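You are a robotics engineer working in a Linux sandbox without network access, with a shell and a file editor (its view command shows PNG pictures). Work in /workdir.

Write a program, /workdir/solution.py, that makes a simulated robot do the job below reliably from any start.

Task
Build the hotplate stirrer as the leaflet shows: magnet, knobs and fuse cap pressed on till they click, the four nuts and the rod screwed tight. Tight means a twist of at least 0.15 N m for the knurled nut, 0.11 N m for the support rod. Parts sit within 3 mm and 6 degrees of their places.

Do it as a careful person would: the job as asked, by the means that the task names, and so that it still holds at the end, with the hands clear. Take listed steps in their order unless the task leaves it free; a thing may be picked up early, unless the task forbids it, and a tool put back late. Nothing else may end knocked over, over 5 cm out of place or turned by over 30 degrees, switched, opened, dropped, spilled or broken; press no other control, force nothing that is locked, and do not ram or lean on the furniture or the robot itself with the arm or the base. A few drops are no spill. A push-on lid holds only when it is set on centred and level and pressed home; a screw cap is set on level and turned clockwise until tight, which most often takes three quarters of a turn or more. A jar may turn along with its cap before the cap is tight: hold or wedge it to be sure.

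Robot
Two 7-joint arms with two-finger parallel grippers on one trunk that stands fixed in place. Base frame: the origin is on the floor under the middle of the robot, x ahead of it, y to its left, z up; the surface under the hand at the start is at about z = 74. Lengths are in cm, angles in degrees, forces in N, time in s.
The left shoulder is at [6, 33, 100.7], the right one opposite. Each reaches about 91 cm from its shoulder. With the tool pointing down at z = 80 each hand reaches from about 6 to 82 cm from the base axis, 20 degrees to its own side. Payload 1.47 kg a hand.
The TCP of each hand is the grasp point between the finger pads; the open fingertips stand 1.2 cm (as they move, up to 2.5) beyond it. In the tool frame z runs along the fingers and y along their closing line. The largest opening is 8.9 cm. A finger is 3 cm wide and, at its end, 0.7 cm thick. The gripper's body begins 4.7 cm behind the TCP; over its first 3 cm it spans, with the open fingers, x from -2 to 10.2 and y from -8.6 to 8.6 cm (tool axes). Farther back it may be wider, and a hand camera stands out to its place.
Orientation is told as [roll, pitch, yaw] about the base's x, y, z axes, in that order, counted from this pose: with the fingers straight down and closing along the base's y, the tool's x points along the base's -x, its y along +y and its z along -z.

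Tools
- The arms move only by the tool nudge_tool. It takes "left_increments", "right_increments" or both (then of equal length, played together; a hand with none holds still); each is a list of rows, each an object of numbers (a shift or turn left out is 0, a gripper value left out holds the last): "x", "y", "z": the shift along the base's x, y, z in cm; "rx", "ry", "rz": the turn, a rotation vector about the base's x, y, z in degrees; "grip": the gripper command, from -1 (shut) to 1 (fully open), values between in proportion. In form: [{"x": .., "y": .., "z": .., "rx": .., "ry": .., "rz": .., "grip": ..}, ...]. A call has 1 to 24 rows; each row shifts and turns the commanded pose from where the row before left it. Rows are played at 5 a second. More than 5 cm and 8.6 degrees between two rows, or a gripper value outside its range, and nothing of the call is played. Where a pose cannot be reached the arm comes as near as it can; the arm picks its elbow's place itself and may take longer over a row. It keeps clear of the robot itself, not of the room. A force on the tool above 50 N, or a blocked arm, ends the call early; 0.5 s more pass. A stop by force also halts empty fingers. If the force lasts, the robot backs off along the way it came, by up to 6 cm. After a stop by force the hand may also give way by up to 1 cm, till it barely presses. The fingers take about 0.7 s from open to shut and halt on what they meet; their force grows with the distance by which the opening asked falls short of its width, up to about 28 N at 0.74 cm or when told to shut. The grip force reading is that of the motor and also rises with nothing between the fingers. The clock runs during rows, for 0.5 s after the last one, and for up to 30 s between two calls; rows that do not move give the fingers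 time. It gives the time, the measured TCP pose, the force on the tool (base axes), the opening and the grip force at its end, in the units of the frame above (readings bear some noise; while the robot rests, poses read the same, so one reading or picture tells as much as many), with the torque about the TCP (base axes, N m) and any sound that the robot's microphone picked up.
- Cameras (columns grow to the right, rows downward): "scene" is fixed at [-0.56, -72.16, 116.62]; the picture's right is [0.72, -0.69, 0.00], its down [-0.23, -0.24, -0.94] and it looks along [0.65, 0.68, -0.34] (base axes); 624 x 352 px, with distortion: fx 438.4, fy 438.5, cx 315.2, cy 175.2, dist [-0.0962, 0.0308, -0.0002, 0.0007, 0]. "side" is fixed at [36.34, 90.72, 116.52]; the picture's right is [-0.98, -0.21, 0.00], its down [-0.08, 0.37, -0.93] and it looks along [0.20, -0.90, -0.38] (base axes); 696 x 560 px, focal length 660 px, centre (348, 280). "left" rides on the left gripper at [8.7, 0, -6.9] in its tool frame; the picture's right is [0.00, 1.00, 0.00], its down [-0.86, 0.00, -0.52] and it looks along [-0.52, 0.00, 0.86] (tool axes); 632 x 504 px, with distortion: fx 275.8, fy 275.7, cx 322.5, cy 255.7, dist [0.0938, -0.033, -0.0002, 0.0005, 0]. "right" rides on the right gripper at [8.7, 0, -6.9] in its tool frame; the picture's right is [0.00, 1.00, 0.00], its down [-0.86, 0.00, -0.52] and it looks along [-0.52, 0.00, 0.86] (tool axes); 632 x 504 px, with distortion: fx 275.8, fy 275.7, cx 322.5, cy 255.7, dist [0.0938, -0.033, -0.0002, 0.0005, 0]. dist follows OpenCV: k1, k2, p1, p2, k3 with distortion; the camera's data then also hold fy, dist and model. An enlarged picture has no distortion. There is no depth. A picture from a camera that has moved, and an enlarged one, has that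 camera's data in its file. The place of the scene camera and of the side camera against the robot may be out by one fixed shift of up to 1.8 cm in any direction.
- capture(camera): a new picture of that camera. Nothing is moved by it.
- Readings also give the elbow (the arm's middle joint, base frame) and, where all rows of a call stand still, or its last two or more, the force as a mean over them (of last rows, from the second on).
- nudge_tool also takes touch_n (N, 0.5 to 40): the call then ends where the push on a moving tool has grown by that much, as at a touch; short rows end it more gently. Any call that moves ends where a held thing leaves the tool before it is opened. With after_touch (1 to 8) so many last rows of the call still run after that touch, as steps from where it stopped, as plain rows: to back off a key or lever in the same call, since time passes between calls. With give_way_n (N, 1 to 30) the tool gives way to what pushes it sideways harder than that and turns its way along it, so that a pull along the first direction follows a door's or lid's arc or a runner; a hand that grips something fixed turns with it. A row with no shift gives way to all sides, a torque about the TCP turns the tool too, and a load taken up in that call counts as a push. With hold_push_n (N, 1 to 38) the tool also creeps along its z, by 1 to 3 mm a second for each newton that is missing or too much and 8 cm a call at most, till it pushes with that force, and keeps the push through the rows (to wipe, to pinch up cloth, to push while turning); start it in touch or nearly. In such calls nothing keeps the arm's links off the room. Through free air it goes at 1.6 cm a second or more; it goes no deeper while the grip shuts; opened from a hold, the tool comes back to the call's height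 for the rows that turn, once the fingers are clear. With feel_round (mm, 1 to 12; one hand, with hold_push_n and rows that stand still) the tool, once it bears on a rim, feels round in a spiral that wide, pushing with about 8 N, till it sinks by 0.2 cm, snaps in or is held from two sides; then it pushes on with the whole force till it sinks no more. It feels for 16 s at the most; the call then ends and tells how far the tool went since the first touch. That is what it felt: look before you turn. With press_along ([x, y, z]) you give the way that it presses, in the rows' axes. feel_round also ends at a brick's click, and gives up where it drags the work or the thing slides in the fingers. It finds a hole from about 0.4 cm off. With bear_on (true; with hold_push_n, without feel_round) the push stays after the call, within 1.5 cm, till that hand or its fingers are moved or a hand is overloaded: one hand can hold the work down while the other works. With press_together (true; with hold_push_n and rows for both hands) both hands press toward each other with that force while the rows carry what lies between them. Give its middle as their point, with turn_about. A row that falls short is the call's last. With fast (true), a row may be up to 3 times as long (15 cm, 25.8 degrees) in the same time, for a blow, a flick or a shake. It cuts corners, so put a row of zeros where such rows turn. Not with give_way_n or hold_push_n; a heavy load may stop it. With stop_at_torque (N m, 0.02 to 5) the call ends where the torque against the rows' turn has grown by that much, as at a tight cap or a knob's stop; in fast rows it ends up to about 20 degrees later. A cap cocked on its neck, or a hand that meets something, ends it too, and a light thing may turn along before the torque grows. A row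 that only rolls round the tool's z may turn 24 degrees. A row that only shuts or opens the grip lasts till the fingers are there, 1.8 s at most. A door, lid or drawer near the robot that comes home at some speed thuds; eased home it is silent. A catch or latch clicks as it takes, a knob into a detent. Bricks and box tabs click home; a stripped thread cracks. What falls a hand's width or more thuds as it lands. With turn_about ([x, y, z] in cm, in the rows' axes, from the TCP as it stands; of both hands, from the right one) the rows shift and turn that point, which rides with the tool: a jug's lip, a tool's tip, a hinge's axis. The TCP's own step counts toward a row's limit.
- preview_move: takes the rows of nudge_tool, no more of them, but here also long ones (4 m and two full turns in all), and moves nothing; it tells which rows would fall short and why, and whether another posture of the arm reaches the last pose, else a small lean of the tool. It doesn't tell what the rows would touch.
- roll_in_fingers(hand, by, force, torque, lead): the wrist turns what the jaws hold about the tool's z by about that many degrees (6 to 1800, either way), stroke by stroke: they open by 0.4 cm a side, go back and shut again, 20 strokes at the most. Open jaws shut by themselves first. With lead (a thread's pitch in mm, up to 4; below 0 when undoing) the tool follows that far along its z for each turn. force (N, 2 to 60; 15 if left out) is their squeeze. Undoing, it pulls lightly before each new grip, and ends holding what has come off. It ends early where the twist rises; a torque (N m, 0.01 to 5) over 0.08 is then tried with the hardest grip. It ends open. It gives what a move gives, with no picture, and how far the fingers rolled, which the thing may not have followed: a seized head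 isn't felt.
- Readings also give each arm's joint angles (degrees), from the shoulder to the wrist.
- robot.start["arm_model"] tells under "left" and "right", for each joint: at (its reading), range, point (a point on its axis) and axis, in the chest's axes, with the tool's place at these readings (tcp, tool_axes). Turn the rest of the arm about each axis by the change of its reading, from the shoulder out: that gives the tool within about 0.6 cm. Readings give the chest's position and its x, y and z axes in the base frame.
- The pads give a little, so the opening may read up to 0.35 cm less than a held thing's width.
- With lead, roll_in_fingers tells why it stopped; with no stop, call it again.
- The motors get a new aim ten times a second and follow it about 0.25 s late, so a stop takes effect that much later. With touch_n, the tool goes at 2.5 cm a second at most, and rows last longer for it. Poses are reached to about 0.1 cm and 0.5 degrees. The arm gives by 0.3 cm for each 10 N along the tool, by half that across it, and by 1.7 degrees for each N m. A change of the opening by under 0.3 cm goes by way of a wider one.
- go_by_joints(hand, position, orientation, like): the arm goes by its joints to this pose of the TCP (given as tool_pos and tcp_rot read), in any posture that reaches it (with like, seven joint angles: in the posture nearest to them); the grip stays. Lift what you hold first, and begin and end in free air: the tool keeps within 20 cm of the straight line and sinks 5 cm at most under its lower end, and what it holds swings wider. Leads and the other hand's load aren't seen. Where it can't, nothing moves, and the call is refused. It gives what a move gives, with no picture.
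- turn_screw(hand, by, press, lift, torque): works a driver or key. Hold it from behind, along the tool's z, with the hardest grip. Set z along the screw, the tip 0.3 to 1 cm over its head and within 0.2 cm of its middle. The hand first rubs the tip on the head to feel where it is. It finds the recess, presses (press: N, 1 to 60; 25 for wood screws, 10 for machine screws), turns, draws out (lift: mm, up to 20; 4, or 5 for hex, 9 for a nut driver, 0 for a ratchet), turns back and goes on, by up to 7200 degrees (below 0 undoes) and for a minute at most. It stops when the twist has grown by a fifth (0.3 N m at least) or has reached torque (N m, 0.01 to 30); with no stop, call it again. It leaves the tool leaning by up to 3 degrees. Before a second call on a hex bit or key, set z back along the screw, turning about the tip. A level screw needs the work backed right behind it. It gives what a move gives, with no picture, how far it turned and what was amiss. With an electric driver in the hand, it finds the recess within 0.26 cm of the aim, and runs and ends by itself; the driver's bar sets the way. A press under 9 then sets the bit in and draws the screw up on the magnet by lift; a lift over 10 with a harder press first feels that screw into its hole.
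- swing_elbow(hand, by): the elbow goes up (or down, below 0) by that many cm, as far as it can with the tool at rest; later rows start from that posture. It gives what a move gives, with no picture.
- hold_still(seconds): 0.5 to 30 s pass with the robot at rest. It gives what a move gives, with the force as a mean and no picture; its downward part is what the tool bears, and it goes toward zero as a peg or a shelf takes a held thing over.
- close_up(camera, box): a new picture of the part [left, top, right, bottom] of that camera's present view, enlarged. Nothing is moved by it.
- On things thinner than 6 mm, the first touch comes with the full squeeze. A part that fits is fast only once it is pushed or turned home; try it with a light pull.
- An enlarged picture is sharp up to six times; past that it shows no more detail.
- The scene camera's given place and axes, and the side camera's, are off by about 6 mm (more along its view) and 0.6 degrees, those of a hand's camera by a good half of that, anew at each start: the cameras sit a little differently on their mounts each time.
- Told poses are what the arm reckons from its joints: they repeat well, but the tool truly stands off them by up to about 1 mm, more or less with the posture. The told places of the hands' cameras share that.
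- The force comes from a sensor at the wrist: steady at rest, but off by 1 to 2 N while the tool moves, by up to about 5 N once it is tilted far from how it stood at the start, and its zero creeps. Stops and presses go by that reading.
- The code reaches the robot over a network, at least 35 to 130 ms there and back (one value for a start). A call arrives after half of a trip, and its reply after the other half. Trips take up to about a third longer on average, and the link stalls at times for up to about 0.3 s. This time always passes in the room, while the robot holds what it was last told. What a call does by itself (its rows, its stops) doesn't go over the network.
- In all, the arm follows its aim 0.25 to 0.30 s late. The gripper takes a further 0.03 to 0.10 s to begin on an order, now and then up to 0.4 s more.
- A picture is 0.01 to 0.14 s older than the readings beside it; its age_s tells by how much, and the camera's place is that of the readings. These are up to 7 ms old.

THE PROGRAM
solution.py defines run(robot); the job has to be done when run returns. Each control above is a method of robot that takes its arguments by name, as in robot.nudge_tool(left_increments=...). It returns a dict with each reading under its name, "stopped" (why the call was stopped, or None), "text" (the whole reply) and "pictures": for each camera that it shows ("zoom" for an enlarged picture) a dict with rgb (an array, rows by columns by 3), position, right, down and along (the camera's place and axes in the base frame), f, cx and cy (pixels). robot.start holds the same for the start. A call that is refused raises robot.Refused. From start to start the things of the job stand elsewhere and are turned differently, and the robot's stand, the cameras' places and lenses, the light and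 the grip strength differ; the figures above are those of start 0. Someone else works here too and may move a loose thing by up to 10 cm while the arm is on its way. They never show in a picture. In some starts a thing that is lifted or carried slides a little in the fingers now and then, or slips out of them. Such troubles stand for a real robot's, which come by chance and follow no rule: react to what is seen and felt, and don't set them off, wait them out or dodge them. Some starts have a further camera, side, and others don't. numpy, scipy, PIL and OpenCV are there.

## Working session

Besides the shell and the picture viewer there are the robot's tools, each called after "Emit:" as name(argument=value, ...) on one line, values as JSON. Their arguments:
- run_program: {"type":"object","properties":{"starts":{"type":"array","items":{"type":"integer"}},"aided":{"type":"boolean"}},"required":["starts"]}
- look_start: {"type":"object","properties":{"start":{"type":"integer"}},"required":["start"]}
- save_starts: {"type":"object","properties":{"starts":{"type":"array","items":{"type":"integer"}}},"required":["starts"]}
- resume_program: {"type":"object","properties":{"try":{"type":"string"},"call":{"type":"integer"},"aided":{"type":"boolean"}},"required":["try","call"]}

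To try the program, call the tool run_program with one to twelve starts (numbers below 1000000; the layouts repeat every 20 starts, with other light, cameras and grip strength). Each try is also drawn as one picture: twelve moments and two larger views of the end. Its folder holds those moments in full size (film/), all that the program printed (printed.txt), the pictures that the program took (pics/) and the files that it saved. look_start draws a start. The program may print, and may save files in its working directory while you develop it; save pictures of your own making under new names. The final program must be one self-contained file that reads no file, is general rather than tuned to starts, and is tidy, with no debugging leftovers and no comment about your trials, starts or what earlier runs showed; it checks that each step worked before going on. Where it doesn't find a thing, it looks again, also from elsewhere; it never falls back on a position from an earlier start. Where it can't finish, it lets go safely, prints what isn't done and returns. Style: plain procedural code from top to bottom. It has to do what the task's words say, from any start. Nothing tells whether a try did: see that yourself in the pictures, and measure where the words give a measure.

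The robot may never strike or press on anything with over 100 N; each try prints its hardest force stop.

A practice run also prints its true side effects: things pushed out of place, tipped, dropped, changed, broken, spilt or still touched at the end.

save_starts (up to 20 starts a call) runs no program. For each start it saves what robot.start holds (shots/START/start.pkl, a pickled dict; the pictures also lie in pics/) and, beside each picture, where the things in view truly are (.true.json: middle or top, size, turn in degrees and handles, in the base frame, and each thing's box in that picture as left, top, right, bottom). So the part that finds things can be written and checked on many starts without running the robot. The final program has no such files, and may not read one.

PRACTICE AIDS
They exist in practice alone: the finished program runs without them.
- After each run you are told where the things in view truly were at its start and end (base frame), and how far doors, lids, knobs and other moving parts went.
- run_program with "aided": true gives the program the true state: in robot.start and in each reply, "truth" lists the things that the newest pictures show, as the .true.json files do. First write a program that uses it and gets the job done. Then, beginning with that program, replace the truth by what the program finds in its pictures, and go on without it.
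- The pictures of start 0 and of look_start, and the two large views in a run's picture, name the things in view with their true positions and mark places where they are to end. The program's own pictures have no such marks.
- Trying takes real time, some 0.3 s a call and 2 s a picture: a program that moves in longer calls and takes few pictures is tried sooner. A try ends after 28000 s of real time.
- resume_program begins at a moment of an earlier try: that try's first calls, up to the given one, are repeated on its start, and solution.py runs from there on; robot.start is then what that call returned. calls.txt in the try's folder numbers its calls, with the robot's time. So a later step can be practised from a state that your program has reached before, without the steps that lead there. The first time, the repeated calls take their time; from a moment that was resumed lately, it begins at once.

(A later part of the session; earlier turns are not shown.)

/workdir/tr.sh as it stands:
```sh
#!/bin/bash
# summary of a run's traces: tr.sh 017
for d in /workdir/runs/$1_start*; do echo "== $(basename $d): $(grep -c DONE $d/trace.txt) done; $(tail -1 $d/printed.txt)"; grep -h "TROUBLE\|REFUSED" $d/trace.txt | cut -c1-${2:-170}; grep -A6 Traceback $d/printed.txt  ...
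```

Emit:
run_program(starts=[1013,1000,1002,1003,1007,1008,1009,1010,1017,1019,1012,1004])

```text
start 1013: the program ran to its end; ended at 1619 s after 893 calls; force stops 0; side effects: none; picture: runs/029_start1013/film.png
truly, at the start (base frame, cm): hotplate housing middle [62.2, -2.3, 78.7], turned 94.0 degrees; stirrer motor middle [81.3, 2.8, 76.1], turned 174.0 degrees; circuit board middle [67.0, -38.5, 77.3], turned -90.0 degrees; control panel middle [76.6, -38.5, 76.1], turned -90.0 degrees; fuse middle [60.8, 21.0, 76.2], turned -86.0 degrees; heat shield middle [55.3, 33.7, 76.7], turned -86.0 degrees; ceramic spacer middle [54.3, -40.6, 75.6], turned 140.0 degrees; ceramic spacer middle [92.3, -35.4, 75.0], turned 93.0 degrees; ceramic spacer middle [60.6, -13.7, 75.0], turned -130.0 degrees; ceramic spacer middle [80.5, -21.9, 75.6], turned 44.0 degrees; heater plate middle [72.3, 34.9, 76.9], turned -86.0 degrees; white top plate middle [73.6, 18.0, 77.4], turned -86.0 degrees; ring magnet middle [60.4, -22.0, 75.1], turned 121.0 degrees; red knob middle [73.5, -19.0, 75.5], turned 38.0 degrees; blue knob middle [50.6, -35.6, 75.5], turned 169.0 degrees; fuse cap middle [63.9, 13.7, 75.6], turned -123.0 degrees
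truly, at the end (base frame, cm): hotplate housing middle [55.1, -2.7, 78.7], turned 94.0 degrees; stirrer motor middle [53.0, -2.8, 77.4], turned -159.0 degrees; circuit board middle [64.1, -2.0, 79.5], turned 94.0 degrees; control panel middle [64.0, -2.0, 80.5], turned 94.0 degrees; fuse middle [43.5, 1.5, 81.4], turned -110.0 degrees; heat shield middle [52.9, -2.8, 80.3], turned -176.0 degrees; ceramic spacer middle [48.3, -8.1, 81.0], turned -174.0 degrees; ceramic spacer middle [57.6, 2.6, 81.0], turned 93.0 degrees; ceramic spacer middle [47.6, 1.9, 81.0], turned -107.0 degrees; ceramic spacer middle [58.3, -7.4, 81.0], turned 8.0 degrees; heater plate middle [53.0, -2.8, 82.7], turned -86.0 degrees; white top plate middle [52.9, -3.0, 82.6], turned -86.0 degrees; ring magnet middle [53.0, -2.8, 79.1], turned 142.0 degrees; red knob middle [65.0, -6.5, 81.1], turned -23.0 degrees; blue knob middle [64.4, 2.6, 81.1], turned 138.0 degrees; fuse cap middle [43.4, 1.5, 82.5], turned -86.0 degrees
Stopped: no rod was found. Not done: rod
robot time 1619, real 4427, cpu 149, calls 893, MB 241

start 1000: the program ran to its end; ended at 1860 s after 996 calls; force stops 0; side effects: none; picture: runs/029_start1000/film.png
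truly, at the start (base frame, cm): hotplate housing middle [55.9, 2.0, 78.7], turned -90.0 degrees; stirrer motor middle [70.4, -19.1, 76.6], turned -58.0 degrees; circuit board middle [58.5, -34.5, 77.3], turned -92.0 degrees; control panel middle [68.8, -33.1, 76.1], turned -86.0 degrees; fuse middle [50.0, 26.1, 76.2], turned -93.0 degrees; heat shield middle [46.2, 39.3, 76.7], turned -93.0 degrees; ceramic spacer middle [38.1, 8.0, 75.0], turned 150.0 degrees; ceramic spacer middle [51.7, -41.8, 75.6], turned 55.0 degrees; ceramic spacer middle [44.2, -24.5, 75.6], turned 11.0 degrees; ceramic spacer middle [43.4, -19.2, 75.6], turned 102.0 degrees; heater plate middle [63.2, 38.4, 76.9], turned -93.0 degrees; white top plate middle [62.2, 21.4, 77.4], turned -93.0 degrees; ring magnet middle [59.1, -19.9, 75.1], turned 150.0 degrees; red knob middle [36.9, -6.4, 74.9], turned 82.0 degrees; blue knob middle [40.2, -29.3, 75.5], turned 4.0 degrees; fuse cap middle [49.8, 29.8, 75.6], turned 34.0 degrees
truly, at the end (base frame, cm): hotplate housing middle [48.0, 1.3, 78.7], turned -89.0 degrees; stirrer motor middle [50.1, 1.4, 77.4], turned -22.0 degrees; circuit board middle [39.0, 1.1, 79.5], turned -89.0 degrees; control panel middle [39.2, 1.1, 80.5], turned -89.0 degrees; fuse middle [59.5, -3.5, 81.4], turned -117.0 degrees; heat shield middle [50.1, 1.3, 80.3], turned -178.0 degrees; ceramic spacer middle [55.1, 6.4, 81.0], turned 106.0 degrees; ceramic spacer middle [45.3, -3.8, 81.0], turned 101.0 degrees; ceramic spacer middle [45.1, 6.3, 81.0], turned 45.0 degrees; ceramic spacer middle [55.3, -3.5, 81.0], turned 117.0 degrees; heater plate middle [50.1, 1.3, 82.7], turned -179.0 degrees; white top plate middle [50.3, 1.5, 82.6], turned -89.0 degrees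; ring magnet middle [50.1, 1.4, 79.1], turned 175.0 degrees; red knob middle [38.3, 5.7, 81.1], turned 96.0 degrees; blue knob middle [38.5, -3.5, 81.1], turned -17.0 degrees; fuse cap middle [59.5, -3.5, 82.5], turned 11.0 degrees
setback: the fingers missed the red knob
setback: the top plate stays off its middle
robot time 1860, real 5019, cpu 169, calls 996, MB 233

start 1002: the program ran to its end; ended at 1667 s after 934 calls; force stops 0; side effects: none; picture: runs/029_start1002/film.png
truly, at the start (base frame, cm): hotplate housing middle [58.5, 1.6, 78.7], turned -92.0 degrees; stirrer motor middle [77.7, -15.2, 76.4], turned 97.0 degrees; circuit board middle [62.0, -33.5, 77.3], turned -90.0 degrees; control panel middle [71.6, -33.5, 76.1], turned -90.0 degrees; fuse middle [54.3, 27.4, 76.2], turned -88.0 degrees; heat shield middle [49.4, 40.3, 76.7], turned -88.0 degrees; ceramic spacer middle [44.2, -14.8, 75.6], turned -52.0 degrees; ceramic spacer middle [53.2, -39.1, 75.6], turned 89.0 degrees; ceramic spacer middle [44.1, -23.5, 75.6], turned -96.0 degrees; ceramic spacer middle [57.9, -14.1, 75.6], turned 95.0 degrees; heater plate middle [66.4, 40.8, 76.9], turned -88.0 degrees; white top plate middle [66.9, 23.8, 77.4], turned -88.0 degrees; ring magnet middle [73.6, -21.6, 75.1], turned 100.0 degrees; red knob middle [42.5, -33.6, 75.3], turned 96.0 degrees; blue knob middle [83.8, -31.3, 74.9], turned -170.0 degrees; fuse cap middle [88.8, 27.9, 75.0], turned 63.0 degrees
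truly, at the end (base frame, cm): hotplate housing middle [50.9, 1.3, 78.7], turned -92.0 degrees; stirrer motor middle [53.1, 1.3, 77.4], turned 99.0 degrees; circuit board middle [41.8, 1.7, 79.5], turned -92.0 degrees; control panel middle [41.9, 1.6, 80.5], turned -92.0 degrees; fuse middle [62.1, -4.1, 81.4], turned -121.0 degrees; heat shield middle [53.1, 1.2, 80.3], turned -92.0 degrees; ceramic spacer middle [57.9, -3.9, 81.0], turned -49.0 degrees; ceramic spacer middle [48.2, 6.5, 81.0], turned 141.0 degrees; ceramic spacer middle [58.2, 6.1, 81.0], turned -75.0 degrees; ceramic spacer middle [47.9, -3.5, 81.0], turned 113.0 degrees; heater plate middle [53.1, 1.2, 82.7], turned -92.0 degrees; white top plate middle [52.9, 1.4, 82.6], turned -92.0 degrees; ring magnet middle [53.1, 1.3, 79.1], turned 119.0 degrees; red knob middle [41.4, 6.3, 81.1], turned 50.0 degrees; blue knob middle [41.1, -2.9, 81.1], turned 97.0 degrees; fuse cap middle [62.0, -4.1, 82.5], turned 24.0 degrees
setback: the fingers missed the nut
setback: the top is not in its seat
robot time 1666, real 4875, cpu 147, calls 934, MB 236

start 1003: the program ran to its end; ended at 1782 s after 969 calls; force stops 0; side effects: none; picture: runs/029_start1003/film.png
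truly, at the start (base frame, cm): hotplate housing middle [51.4, 13.4, 78.7], turned -89.0 degrees; stirrer motor middle [73.1, -15.9, 76.1], turned -104.0 degrees; circuit board middle [47.8, -17.3, 77.3], turned -17.0 degrees; control panel middle [65.5, -26.4, 75.8], turned -175.0 degrees; fuse middle [47.0, 37.4, 76.2], turned -89.0 degrees; heat shield middle [42.2, 50.2, 76.7], turned -89.0 degrees; ceramic spacer middle [49.5, -1.0, 75.6], turned -64.0 degrees; ceramic spacer middle [64.9, -6.8, 75.6], turned -69.0 degrees; ceramic spacer middle [32.3, -28.9, 74.7], turned -88.0 degrees; ceramic spacer middle [31.2, -3.2, 75.0], turned -16.0 degrees; heater plate middle [59.2, 50.7, 76.9], turned -89.0 degrees; white top plate middle [59.6, 33.7, 77.4], turned -89.0 degrees; ring magnet middle [40.3, -9.6, 75.1], turned -9.0 degrees; red knob middle [43.6, -3.0, 75.5], turned 66.0 degrees; blue knob middle [59.4, -1.6, 75.5], turned 59.0 degrees; fuse cap middle [36.7, 28.4, 75.6], turned 105.0 degrees
truly, at the end (base frame, cm): hotplate housing middle [41.3, 13.4, 78.7], turned -89.0 degrees; stirrer motor middle [43.4, 13.5, 77.4], turned -44.0 degrees; circuit board middle [32.3, 13.2, 79.5], turned -89.0 degrees; control panel middle [32.4, 13.2, 80.5], turned -88.0 degrees; fuse middle [52.7, 8.7, 81.4], turned -123.0 degrees; heat shield middle [43.5, 13.4, 80.3], turned -179.0 degrees; ceramic spacer middle [38.3, 18.3, 81.0], turned -52.0 degrees; ceramic spacer middle [38.5, 8.3, 81.0], turned -33.0 degrees; ceramic spacer middle [48.5, 8.6, 81.0], turned -54.0 degrees; ceramic spacer middle [48.3, 18.6, 81.0], turned 28.0 degrees; heater plate middle [43.4, 13.4, 82.7], turned -88.0 degrees; white top plate middle [43.3, 13.4, 82.6], turned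 -89.0 degrees; ring magnet middle [43.4, 13.5, 79.1], turned 8.0 degrees; red knob middle [31.5, 17.8, 81.1], turned 163.0 degrees; blue knob middle [31.8, 8.6, 81.1], turned 110.0 degrees; fuse cap middle [52.7, 8.7, 82.5], turned 86.0 degrees
setback: the cap cannot be taken where it is
setback: the cap cannot be taken where it is
setback: the cap cannot be taken where it is
setback: the top plate stays off its middle
robot time 1782, real 4831, cpu 160, calls 969, MB 233

start 1007: the program ran to its end; ended at 1807 s after 1009 calls; force stops 0; side effects: none; picture: runs/029_start1007/film.png
truly, at the start (base frame, cm): hotplate housing middle [67.1, -7.4, 78.7], turned -89.0 degrees; stirrer motor middle [76.5, -24.5, 76.6], turned -90.0 degrees; circuit board middle [67.1, -51.0, 76.9], turned 93.0 degrees; control panel middle [83.3, -45.7, 75.2], turned 68.0 degrees; fuse middle [58.8, 15.8, 76.2], turned -88.0 degrees; heat shield middle [53.9, 28.7, 76.7], turned -88.0 degrees; ceramic spacer middle [51.7, -21.6, 75.6], turned 19.0 degrees; ceramic spacer middle [83.4, -32.3, 74.7], turned 94.0 degrees; ceramic spacer middle [78.3, -32.3, 75.6], turned 72.0 degrees; ceramic spacer middle [56.1, -18.6, 75.0], turned 140.0 degrees; heater plate middle [70.9, 29.2, 76.9], turned -88.0 degrees; white top plate middle [71.4, 12.2, 77.4], turned -88.0 degrees; ring magnet middle [71.8, -30.9, 75.1], turned -7.0 degrees; red knob middle [47.9, -43.9, 75.3], turned 91.0 degrees; blue knob middle [59.0, -50.2, 75.5], turned 131.0 degrees; fuse cap middle [50.3, -12.5, 75.0], turned -45.0 degrees
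truly, at the end (base frame, cm): hotplate housing middle [55.0, -11.1, 78.7], turned -89.0 degrees; stirrer motor middle [57.2, -11.1, 77.4], turned -55.0 degrees; circuit board middle [46.0, -11.2, 79.5], turned -89.0 degrees; control panel middle [46.2, -11.2, 80.5], turned -89.0 degrees; fuse middle [66.5, -15.9, 81.4], turned -110.0 degrees; heat shield middle [57.2, -11.1, 80.3], turned -179.0 degrees; ceramic spacer middle [62.3, -15.9, 81.0], turned 26.0 degrees; ceramic spacer middle [52.3, -16.1, 81.0], turned 162.0 degrees; ceramic spacer middle [52.1, -6.1, 81.0], turned 146.0 degrees; ceramic spacer middle [62.0, -6.0, 81.0], turned 151.0 degrees; heater plate middle [57.2, -11.1, 82.7], turned -89.0 degrees; white top plate middle [57.1, -11.1, 82.6], turned -89.0 degrees; ring magnet middle [57.2, -11.1, 79.1], turned 14.0 degrees; red knob middle [45.3, -6.6, 81.1], turned 147.0 degrees; blue knob middle [45.5, -15.8, 81.1], turned 145.0 degrees; fuse cap middle [66.4, -15.9, 82.5], turned -51.0 degrees
setback: the nut has left the fingers
robot time 1807, real 4832, cpu 162, calls 1009, MB 237

start 1008: the program ran to its end; ended at 1031 s after 565 calls; force stops 0; side effects: none; picture: runs/029_start1008/film.png
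truly, at the start (base frame, cm): hotplate housing middle [57.8, 2.6, 78.7], turned -84.0 degrees; stirrer motor middle [67.2, -16.7, 76.6], turned -76.0 degrees; circuit board middle [66.8, -41.2, 76.9], turned -72.0 degrees; control panel middle [85.7, -32.3, 75.0], turned -102.0 degrees; fuse middle [61.0, 25.5, 76.2], turned -90.0 degrees; heat shield middle [56.5, 38.5, 76.7], turned -90.0 degrees; ceramic spacer middle [74.6, 7.5, 75.0], turned 82.0 degrees; ceramic spacer middle [77.5, -25.9, 75.6], turned 136.0 degrees; ceramic spacer middle [56.9, -23.9, 75.6], turned -70.0 degrees; ceramic spacer middle [45.7, -18.4, 75.0], turned 158.0 degrees; heater plate middle [73.5, 38.5, 76.9], turned -90.0 degrees; white top plate middle [73.5, 21.5, 77.4], turned -90.0 degrees; ring magnet middle [75.7, -16.9, 75.1], turned 119.0 degrees; red knob middle [82.6, -16.6, 75.2], turned 78.0 degrees; blue knob middle [49.2, -32.9, 75.5], turned 147.0 degrees; fuse cap middle [46.9, 27.5, 75.0], turned -81.0 degrees
truly, at the end (base frame, cm): hotplate housing middle [55.0, 2.1, 78.7], turned -84.0 degrees; stirrer motor middle [57.1, 2.3, 77.4], turned -65.0 degrees; circuit board middle [46.0, 1.1, 79.5], turned -84.0 degrees; control panel middle [46.1, 1.2, 80.5], turned -84.0 degrees; fuse middle [66.8, -1.7, 81.4], turned -116.0 degrees; heat shield middle [73.2, 6.1, 77.7], turned -92.0 degrees; ceramic spacer middle [70.1, 8.1, 75.0], turned 72.0 degrees; ceramic spacer middle [77.5, -25.9, 75.6], turned 136.0 degrees; ceramic spacer middle [56.9, -23.9, 75.6], turned -70.0 degrees; ceramic spacer middle [45.7, -18.4, 75.0], turned 158.0 degrees; heater plate middle [73.7, 38.4, 76.9], turned -89.0 degrees; white top plate middle [73.8, 21.4, 77.4], turned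 -89.0 degrees; ring magnet middle [57.1, 2.3, 79.1], turned 135.0 degrees; red knob middle [44.9, 5.6, 81.1], turned 102.0 degrees; blue knob middle [45.9, -3.5, 81.1], turned 134.0 degrees; fuse cap middle [66.8, -1.7, 82.5], turned 165.0 degrees
setback: the fingers missed the motor
setback: the fingers met something at the cap
setback: the fingers met something at the cap
setback: the fingers met something at the cap
setback: the fingers met something at the cap
setback: the fingers met something at the cap
setback: the fingers met something at the cap
setback: the fingers met something at the cap
setback: the fingers met something at the cap
setback: the fingers met something at the cap
setback: the fingers met something at the cap
Stopped: no shield was found. Not done: shield, spacer, spacer, spacer, spacer, heater, nut, nut, nut, nut, top, rod
robot time 1031, real 2428, cpu 152, calls 565, MB 242

start 1009: the program ran to its end; ended at 1742 s after 1006 calls; force stops 0; side effects: none; picture: runs/029_start1009/film.png
truly, at the start (base frame, cm): hotplate housing middle [56.2, 2.6, 78.7], turned -87.0 degrees; stirrer motor middle [77.1, -25.8, 76.1], turned 32.0 degrees; circuit board middle [51.6, -37.4, 77.0], turned -173.0 degrees; control panel middle [66.6, -33.5, 76.1], turned -90.0 degrees; fuse middle [51.9, 25.7, 76.2], turned -85.0 degrees; heat shield middle [46.3, 38.3, 76.7], turned -85.0 degrees; ceramic spacer middle [66.4, -12.5, 75.6], turned 163.0 degrees; ceramic spacer middle [54.0, -19.3, 75.6], turned -18.0 degrees; ceramic spacer middle [39.5, -12.8, 75.6], turned -101.0 degrees; ceramic spacer middle [46.9, -28.1, 75.6], turned -15.0 degrees; heater plate middle [63.2, 39.8, 76.9], turned -85.0 degrees; white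 top plate middle [64.7, 22.9, 77.4], turned -85.0 degrees; ring magnet middle [72.1, -15.1, 75.0], turned -76.0 degrees; red knob middle [38.9, 4.9, 74.9], turned -165.0 degrees; blue knob middle [61.5, -16.1, 75.5], turned 44.0 degrees; fuse cap middle [46.4, 21.1, 75.6], turned 149.0 degrees
truly, at the end (base frame, cm): hotplate housing middle [49.3, 2.2, 78.7], turned -87.0 degrees; stirrer motor middle [51.5, 2.4, 77.4], turned 62.0 degrees; circuit board middle [40.3, 1.8, 79.5], turned -87.0 degrees; control panel middle [40.4, 1.8, 80.5], turned -87.0 degrees; fuse middle [60.8, -2.3, 81.4], turned -103.0 degrees; heat shield middle [51.4, 2.3, 80.3], turned -88.0 degrees; ceramic spacer middle [46.6, -2.8, 81.0], turned 171.0 degrees; ceramic spacer middle [46.3, 7.1, 81.0], turned 18.0 degrees; ceramic spacer middle [56.2, 7.5, 81.0], turned -104.0 degrees; ceramic spacer middle [56.6, -2.4, 81.0], turned 17.0 degrees; heater plate middle [51.5, 2.3, 82.7], turned -88.0 degrees; white top plate middle [51.3, 2.3, 82.6], turned -88.0 degrees; ring magnet middle [51.5, 2.4, 79.1], turned -67.0 degrees; red knob middle [39.5, 6.4, 81.1], turned 92.0 degrees; blue knob middle [39.9, -2.8, 81.1], turned 30.0 degrees; fuse cap middle [60.8, -2.3, 82.5], turned 139.0 degrees
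robot time 1742, real 5254, cpu 141, calls 1006, MB 211

start 1010: the program ran to its end; ended at 1599 s after 869 calls; force stops 0; side effects: none; picture: runs/029_start1010/film.png
truly, at the start (base frame, cm): hotplate housing middle [54.7, -8.1, 78.7], turned -89.0 degrees; stirrer motor middle [42.4, -24.0, 76.6], turned 170.0 degrees; circuit board middle [62.0, -45.0, 77.3], turned -46.0 degrees; control panel middle [76.0, -40.9, 75.0], turned 79.0 degrees; fuse middle [51.7, 14.5, 76.2], turned -90.0 degrees; heat shield middle [47.2, 27.5, 76.7], turned -90.0 degrees; ceramic spacer middle [53.4, -28.2, 75.6], turned -118.0 degrees; ceramic spacer middle [37.2, -0.6, 75.0], turned 31.0 degrees; ceramic spacer middle [51.1, -21.6, 75.6], turned 133.0 degrees; ceramic spacer middle [73.2, -29.5, 74.7], turned 85.0 degrees; heater plate middle [64.2, 27.4, 76.9], turned -90.0 degrees; white top plate middle [64.2, 10.4, 77.4], turned -90.0 degrees; ring magnet middle [63.7, -23.4, 75.1], turned 140.0 degrees; red knob middle [35.9, -6.7, 74.9], turned 176.0 degrees; blue knob middle [36.2, -48.6, 74.9], turned -40.0 degrees; fuse cap middle [46.8, 38.3, 75.0], turned 112.0 degrees
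truly, at the end (base frame, cm): hotplate housing middle [45.6, -9.7, 78.7], turned -89.0 degrees; stirrer motor middle [47.8, -9.7, 77.4], turned 163.0 degrees; circuit board middle [36.6, -9.9, 79.5], turned -89.0 degrees; control panel middle [36.6, -9.8, 80.5], turned -89.0 degrees; fuse middle [57.0, -14.5, 81.4], turned -114.0 degrees; heat shield middle [47.7, -9.7, 80.3], turned -89.0 degrees; ceramic spacer middle [42.7, -4.8, 81.0], turned -87.0 degrees; ceramic spacer middle [52.6, -4.6, 81.0], turned 23.0 degrees; ceramic spacer middle [52.8, -14.6, 81.0], turned 150.0 degrees; ceramic spacer middle [42.8, -14.8, 81.0], turned 91.0 degrees; heater plate middle [47.8, -9.7, 82.7], turned -89.0 degrees; white top plate middle [47.8, -9.6, 82.6], turned -89.0 degrees; ring magnet middle [47.8, -9.7, 79.1], turned 165.0 degrees; red knob middle [35.9, -5.3, 81.1], turned 90.0 degrees; blue knob middle [36.0, -14.5, 81.1], turned 45.0 degrees; fuse cap middle [57.0, -14.5, 82.5], turned 54.0 degrees
setback: the spacer cannot be taken where it is
robot time 1599, real 4527, cpu 149, calls 869, MB 247

start 1017: the program ran to its end; ended at 1563 s after 875 calls; force stops 0; side effects: none; picture: runs/029_start1017/film.png
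truly, at the start (base frame, cm): hotplate housing middle [58.1, -6.8, 78.7], turned -93.0 degrees; stirrer motor middle [46.1, -27.2, 76.6], turned -68.0 degrees; circuit board middle [52.2, -43.0, 77.3], turned -171.0 degrees; control panel middle [71.8, -44.3, 75.6], turned -67.0 degrees; fuse middle [50.6, 16.6, 76.2], turned -91.0 degrees; heat shield middle [46.4, 29.7, 76.7], turned -91.0 degrees; ceramic spacer middle [35.8, -2.3, 75.0], turned 62.0 degrees; ceramic spacer middle [35.8, -30.5, 75.0], turned -171.0 degrees; ceramic spacer middle [52.7, -33.8, 75.6], turned 125.0 degrees; ceramic spacer middle [48.1, -18.6, 75.0], turned 108.0 degrees; heater plate middle [63.4, 29.3, 76.9], turned -91.0 degrees; white top plate middle [63.0, 12.3, 77.4], turned -91.0 degrees; ring magnet middle [66.5, -32.5, 75.1], turned -90.0 degrees; red knob middle [53.6, -20.1, 75.5], turned -72.0 degrees; blue knob middle [47.5, -53.3, 75.3], turned 108.0 degrees; fuse cap middle [35.4, -11.8, 75.0], turned -119.0 degrees
truly, at the end (base frame, cm): hotplate housing middle [46.2, -7.9, 78.7], turned -93.0 degrees; stirrer motor middle [48.4, -8.1, 77.4], turned -69.0 degrees; circuit board middle [37.1, -7.6, 79.5], turned -92.0 degrees; control panel middle [37.3, -7.5, 80.5], turned -93.0 degrees; fuse middle [57.3, -13.5, 81.4], turned -111.0 degrees; heat shield middle [48.3, -8.1, 80.3], turned -93.0 degrees; ceramic spacer middle [53.6, -3.2, 81.0], turned 56.0 degrees; ceramic spacer middle [53.0, -13.2, 81.0], turned -159.0 degrees; ceramic spacer middle [43.1, -12.8, 81.0], turned 160.0 degrees; ceramic spacer middle [43.5, -2.7, 81.0], turned 136.0 degrees; heater plate middle [48.3, -8.1, 82.7], turned -93.0 degrees; white top plate middle [48.4, -8.0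, 82.6], turned -93.0 degrees; ring magnet middle [48.4, -8.1, 79.1], turned -58.0 degrees; red knob middle [36.7, -2.9, 81.1], turned -78.0 degrees; blue knob middle [36.3, -12.1, 81.1], turned 106.0 degrees; fuse cap middle [57.3, -13.5, 82.5], turned -144.0 degrees
robot time 1563, real 4553, cpu 143, calls 875, MB 242

start 1019: the program ran to its end; ended at 1621 s after 901 calls; force stops 0; side effects: none; picture: runs/029_start1019/film.png
truly, at the start (base frame, cm): hotplate housing middle [59.0, 2.3, 78.7], turned -95.0 degrees; stirrer motor middle [43.9, -25.8, 76.6], turned -83.0 degrees; circuit board middle [56.3, -28.5, 76.9], turned 30.0 degrees; control panel middle [71.6, -33.5, 76.1], turned -90.0 degrees; fuse middle [57.4, 25.8, 76.2], turned -92.0 degrees; heat shield middle [53.4, 39.0, 76.7], turned -92.0 degrees; ceramic spacer middle [42.6, 5.8, 75.0], turned 39.0 degrees; ceramic spacer middle [78.8, -15.8, 75.0], turned 54.0 degrees; ceramic spacer middle [79.3, -43.0, 75.0], turned 85.0 degrees; ceramic spacer middle [78.7, -19.6, 75.0], turned 89.0 degrees; heater plate middle [70.4, 38.3, 76.9], turned -92.0 degrees; white top plate middle [69.7, 21.3, 77.4], turned -92.0 degrees; ring magnet middle [55.6, -38.7, 75.1], turned -97.0 degrees; red knob middle [84.0, -32.2, 74.9], turned -43.0 degrees; blue knob middle [43.1, -16.0, 75.4], turned 45.0 degrees; fuse cap middle [41.3, 19.8, 75.0], turned 89.0 degrees
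truly, at the end (base frame, cm): hotplate housing middle [51.9, 1.7, 78.7], turned -94.0 degrees; stirrer motor middle [54.1, 1.6, 77.4], turned -49.0 degrees; circuit board middle [42.9, 2.4, 79.5], turned -94.0 degrees; control panel middle [43.0, 2.4, 80.5], turned -95.0 degrees; fuse middle [62.8, -4.1, 81.4], turned -115.0 degrees; heat shield middle [54.1, 1.5, 80.3], turned -94.0 degrees; ceramic spacer middle [59.5, 6.2, 81.0], turned 70.0 degrees; ceramic spacer middle [49.4, 6.9, 81.0], turned 155.0 degrees; ceramic spacer middle [48.7, -3.0, 81.0], turned -10.0 degrees; ceramic spacer middle [58.7, -3.8, 81.0], turned 102.0 degrees; heater plate middle [54.0, 1.5, 82.7], turned -94.0 degrees; white top plate middle [54.0, 1.7, 82.6], turned -94.0 degrees; ring magnet middle [54.1, 1.6, 79.1], turned -51.0 degrees; red knob middle [42.6, 7.0, 81.1], turned 0.0 degrees; blue knob middle [41.9, -2.2, 81.1], turned -27.0 degrees; fuse cap middle [62.8, -4.1, 82.5], turned 70.0 degrees
robot time 1621, real 4908, cpu 132, calls 901, MB 237

start 1012: the program ran to its end; ended at 1473 s after 857 calls; force stops 0; side effects: none; picture: runs/029_start1012/film.png
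truly, at the start (base frame, cm): hotplate housing middle [46.3, -1.6, 78.7], turned -89.0 degrees; stirrer motor middle [56.4, -16.2, 76.6], turned -172.0 degrees; circuit board middle [46.0, -41.9, 77.3], turned 81.0 degrees; control panel middle [60.5, -33.7, 75.7], turned -43.0 degrees; fuse middle [41.0, 20.5, 76.2], turned -90.0 degrees; heat shield middle [36.5, 33.5, 76.7], turned -90.0 degrees; ceramic spacer middle [43.1, -26.3, 75.6], turned 141.0 degrees; ceramic spacer middle [32.3, -29.5, 75.6], turned -121.0 degrees; ceramic spacer middle [30.9, -24.7, 75.6], turned -130.0 degrees; ceramic spacer middle [29.6, -20.9, 75.6], turned 76.0 degrees; heater plate middle [53.5, 33.5, 76.9], turned -90.0 degrees; white top plate middle [53.5, 16.5, 77.4], turned -90.0 degrees; ring magnet middle [61.3, -46.5, 75.1], turned -21.0 degrees; red knob middle [62.8, -8.0, 74.9], turned 107.0 degrees; blue knob middle [62.5, -20.8, 75.3], turned 12.0 degrees; fuse cap middle [63.4, 21.3, 75.0], turned 161.0 degrees
truly, at the end (base frame, cm): hotplate housing middle [41.0, -3.9, 78.7], turned -89.0 degrees; stirrer motor middle [43.3, -3.8, 77.4], turned -123.0 degrees; circuit board middle [32.0, -4.1, 79.5], turned -88.0 degrees; control panel middle [32.2, -4.0, 80.5], turned -88.0 degrees; fuse middle [52.5, -8.7, 81.4], turned -108.0 degrees; heat shield middle [43.2, -3.9, 80.3], turned -88.0 degrees; ceramic spacer middle [38.3, -9.0, 81.0], turned 159.0 degrees; ceramic spacer middle [38.2, 1.1, 81.0], turned -119.0 degrees; ceramic spacer middle [48.3, -8.8, 81.0], turned -80.0 degrees; ceramic spacer middle [48.1, 1.3, 81.0], turned -3.0 degrees; heater plate middle [43.3, -3.9, 82.7], turned -179.0 degrees; white top plate middle [43.1, -3.9, 82.6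], turned -89.0 degrees; ring magnet middle [43.3, -3.8, 79.1], turned 31.0 degrees; red knob middle [31.3, 0.5, 81.1], turned -164.0 degrees; blue knob middle [31.5, -8.7, 81.1], turned 15.0 degrees; fuse cap middle [52.5, -8.7, 82.5], turned 138.0 degrees
robot time 1473, real 4386, cpu 125, calls 857, MB 212

start 1004: the program ran to its end; ended at 1965 s after 1119 calls; force stops 1, the hardest at 50 N; side effects: none; picture: runs/029_start1004/film.png
truly, at the start (base frame, cm): hotplate housing middle [46.0, -3.0, 78.7], turned -90.0 degrees; stirrer motor middle [56.5, -19.5, 76.6], turned -90.0 degrees; circuit board middle [44.6, -48.3, 76.7], turned -140.0 degrees; control panel middle [65.0, -37.2, 75.5], turned 38.0 degrees; fuse middle [42.4, 20.4, 76.2], turned -89.0 degrees; heat shield middle [37.8, 33.3, 76.7], turned -89.0 degrees; ceramic spacer middle [33.2, -37.5, 75.6], turned -123.0 degrees; ceramic spacer middle [49.3, -38.7, 75.6], turned 78.0 degrees; ceramic spacer middle [29.4, -33.1, 75.6], turned -139.0 degrees; ceramic spacer middle [62.6, -18.0, 74.7], turned -86.0 degrees; heater plate middle [54.8, 33.5, 76.9], turned -89.0 degrees; white top plate middle [55.0, 16.5, 77.4], turned -89.0 degrees; ring magnet middle [59.3, -26.0, 75.1], turned -108.0 degrees; red knob middle [46.5, -15.5, 75.5], turned -46.0 degrees; blue knob middle [28.1, -22.9, 75.4], turned 76.0 degrees; fuse cap middle [27.4, -5.8, 75.0], turned 114.0 degrees
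truly, at the end (base frame, cm): hotplate housing middle [43.0, -3.8, 78.7], turned -91.0 degrees; stirrer motor middle [45.2, -3.9, 77.4], turned -50.0 degrees; circuit board middle [34.0, -3.7, 79.5], turned -91.0 degrees; control panel middle [34.2, -3.6, 80.5], turned -91.0 degrees; fuse middle [54.2, -8.9, 81.4], turned -113.0 degrees; heat shield middle [45.1, -3.9, 80.3], turned -91.0 degrees; ceramic spacer middle [50.1, -9.0, 81.0], turned -61.0 degrees; ceramic spacer middle [40.1, -8.8, 81.0], turned 125.0 degrees; ceramic spacer middle [50.3, 1.2, 81.0], turned 130.0 degrees; ceramic spacer middle [40.3, 1.2, 81.0], turned 142.0 degrees; heater plate middle [45.2, -3.9, 82.7], turned -91.0 degrees; white top plate middle [45.0, -3.8, 82.6], turned -91.0 degrees; ring magnet middle [45.2, -3.9, 79.1], turned -83.0 degrees; red knob middle [33.5, 0.9, 81.1], turned -64.0 degrees; blue knob middle [33.4, -8.3, 81.1], turned 88.0 degrees; fuse cap middle [54.3, -9.0, 82.5], turned 82.0 degrees
setback: the fingers missed the spacer
setback: the top plate has left the hands
setback: the top plate has left the hands
setback: the top is not in its seat
setback: the top is not in its seat
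setback: the top plate has left the hands
robot time 1964, real 5430, cpu 163, calls 1113, MB 237
```

```bash
cd /workdir; ./tr.sh 029 2>/dev/null | head -80; ls runs | grep 029
```

```text
== 029_start1000: 20 done; robot time 1860, real 5019, cpu 169, calls 996, MB 233
[35 88 258] TROUBLE in set_housing RuntimeError('the fingers missed the red knob')
[831 1544 4215] TROUBLE in build_in RuntimeError('the top plate stays off its middle')
== 029_start1002: 20 done; robot time 1666, real 4875, cpu 147, calls 934, MB 236
[458 786 2043] TROUBLE in build_in RuntimeError('the fingers missed the nut')
[784 1379 4047] TROUBLE in build_in RuntimeError('the top is not in its seat')
== 029_start1003: 20 done; robot time 1782, real 4831, cpu 160, calls 969, MB 233
[150 309 759] TROUBLE in build_in RuntimeError('the cap cannot be taken where it is')
[156 332 800] TROUBLE in build_in RuntimeError('the cap cannot be taken where it is')
[162 342 822] TROUBLE in build_in RuntimeError('the cap cannot be taken where it is')
[853 1560 4246] TROUBLE in build_in RuntimeError('the top plate stays off its middle')
== 029_start1004: 20 done; robot time 1964, real 5430, cpu 163, calls 1113, MB 237
[297 509 1327] REFUSED go_by_joints it found no way there; nothing moved
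[297 509 1328] REFUSED go_by_joints it found no way there; nothing moved
[297 509 1329] REFUSED go_by_joints it found no way there; nothing moved
[346 584 1494] TROUBLE in build_in RuntimeError('the fingers missed the spacer')
[649 1128 3054] REFUSED go_by_joints it found no way there; nothing moved
[649 1128 3055] REFUSED go_by_joints it found no way there; nothing moved
[649 1128 3056] REFUSED go_by_joints it found no way there; nothing moved
[836 1449 4111] TROUBLE in build_in RuntimeError('the top plate has left the hands')
[865 1498 4251] TROUBLE in build_in RuntimeError('the top plate has left the hands')
[891 1540 4343] TROUBLE in build_in RuntimeError('the top is not in its seat')
[923 1601 4534] TROUBLE in build_in RuntimeError('the top is not in its seat')
[950 1650 4667] TROUBLE in build_in RuntimeError('the top plate has left the hands')
== 029_start1007: 20 done; robot time 1807, real 4832, cpu 162, calls 1009, MB 237
[670 1164 2896] TROUBLE in build_in RuntimeError('the nut has left the fingers')
== 029_start1008: 8 done; robot time 1031, real 2428, cpu 152, calls 565, MB 242
[145 284 692] TROUBLE in build_in RuntimeError('the fingers missed the motor')
[229 445 1107] TROUBLE in build_in RuntimeError('the fingers met something at the cap')
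[240 462 1141] TROUBLE in build_in RuntimeError('the fingers met something at the cap')
[250 478 1180] TROUBLE in build_in RuntimeError('the fingers met something at the cap')
[262 496 1219] TROUBLE in build_in RuntimeError('the fingers met something at the cap')
[272 512 1259] TROUBLE in build_in RuntimeError('the fingers met something at the cap')
[283 531 1312] TROUBLE in build_in RuntimeError('the fingers met something at the cap')
[296 553 1372] TROUBLE in build_in RuntimeError('the fingers met something at the cap')
[307 575 1431] TROUBLE in build_in RuntimeError('the fingers met something at the cap')
[318 593 1471] TROUBLE in build_in RuntimeError('the fingers met something at the cap')
[329 610 1509] TROUBLE in build_in RuntimeError('the fingers met something at the cap')
[564 1026 2423] TROUBLE in build_in LookupError('no shield was found')
== 029_start1009: 20 done; robot time 1742, real 5254, cpu 141, calls 1006, MB 211
== 029_start1010: 20 done; robot time 1599, real 4527, cpu 149, calls 869, MB 247
[384 708 1767] TROUBLE in build_in RuntimeError('the spacer cannot be taken where it is')
== 029_start1012: 20 done; robot time 1473, real 4386, cpu 125, calls 857, MB 212
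== 029_start1013: 19 done; robot time 1619, real 4427, cpu 149, calls 893, MB 241
[892 1615 4423] TROUBLE in build_in LookupError('no rod was found')
== 029_start1017: 20 done; robot time 1563, real 4553, cpu 143, calls 875, MB 242
== 029_start1019: 20 done; robot time 1621, real 4908, cpu 132, calls 901, MB 237
029_start1000
029_start1002
029_start1003
029_start1004
029_start1007
029_start1008
029_start1009
029_start1010
029_start1012
029_start1013
029_start1017
029_start1019
```

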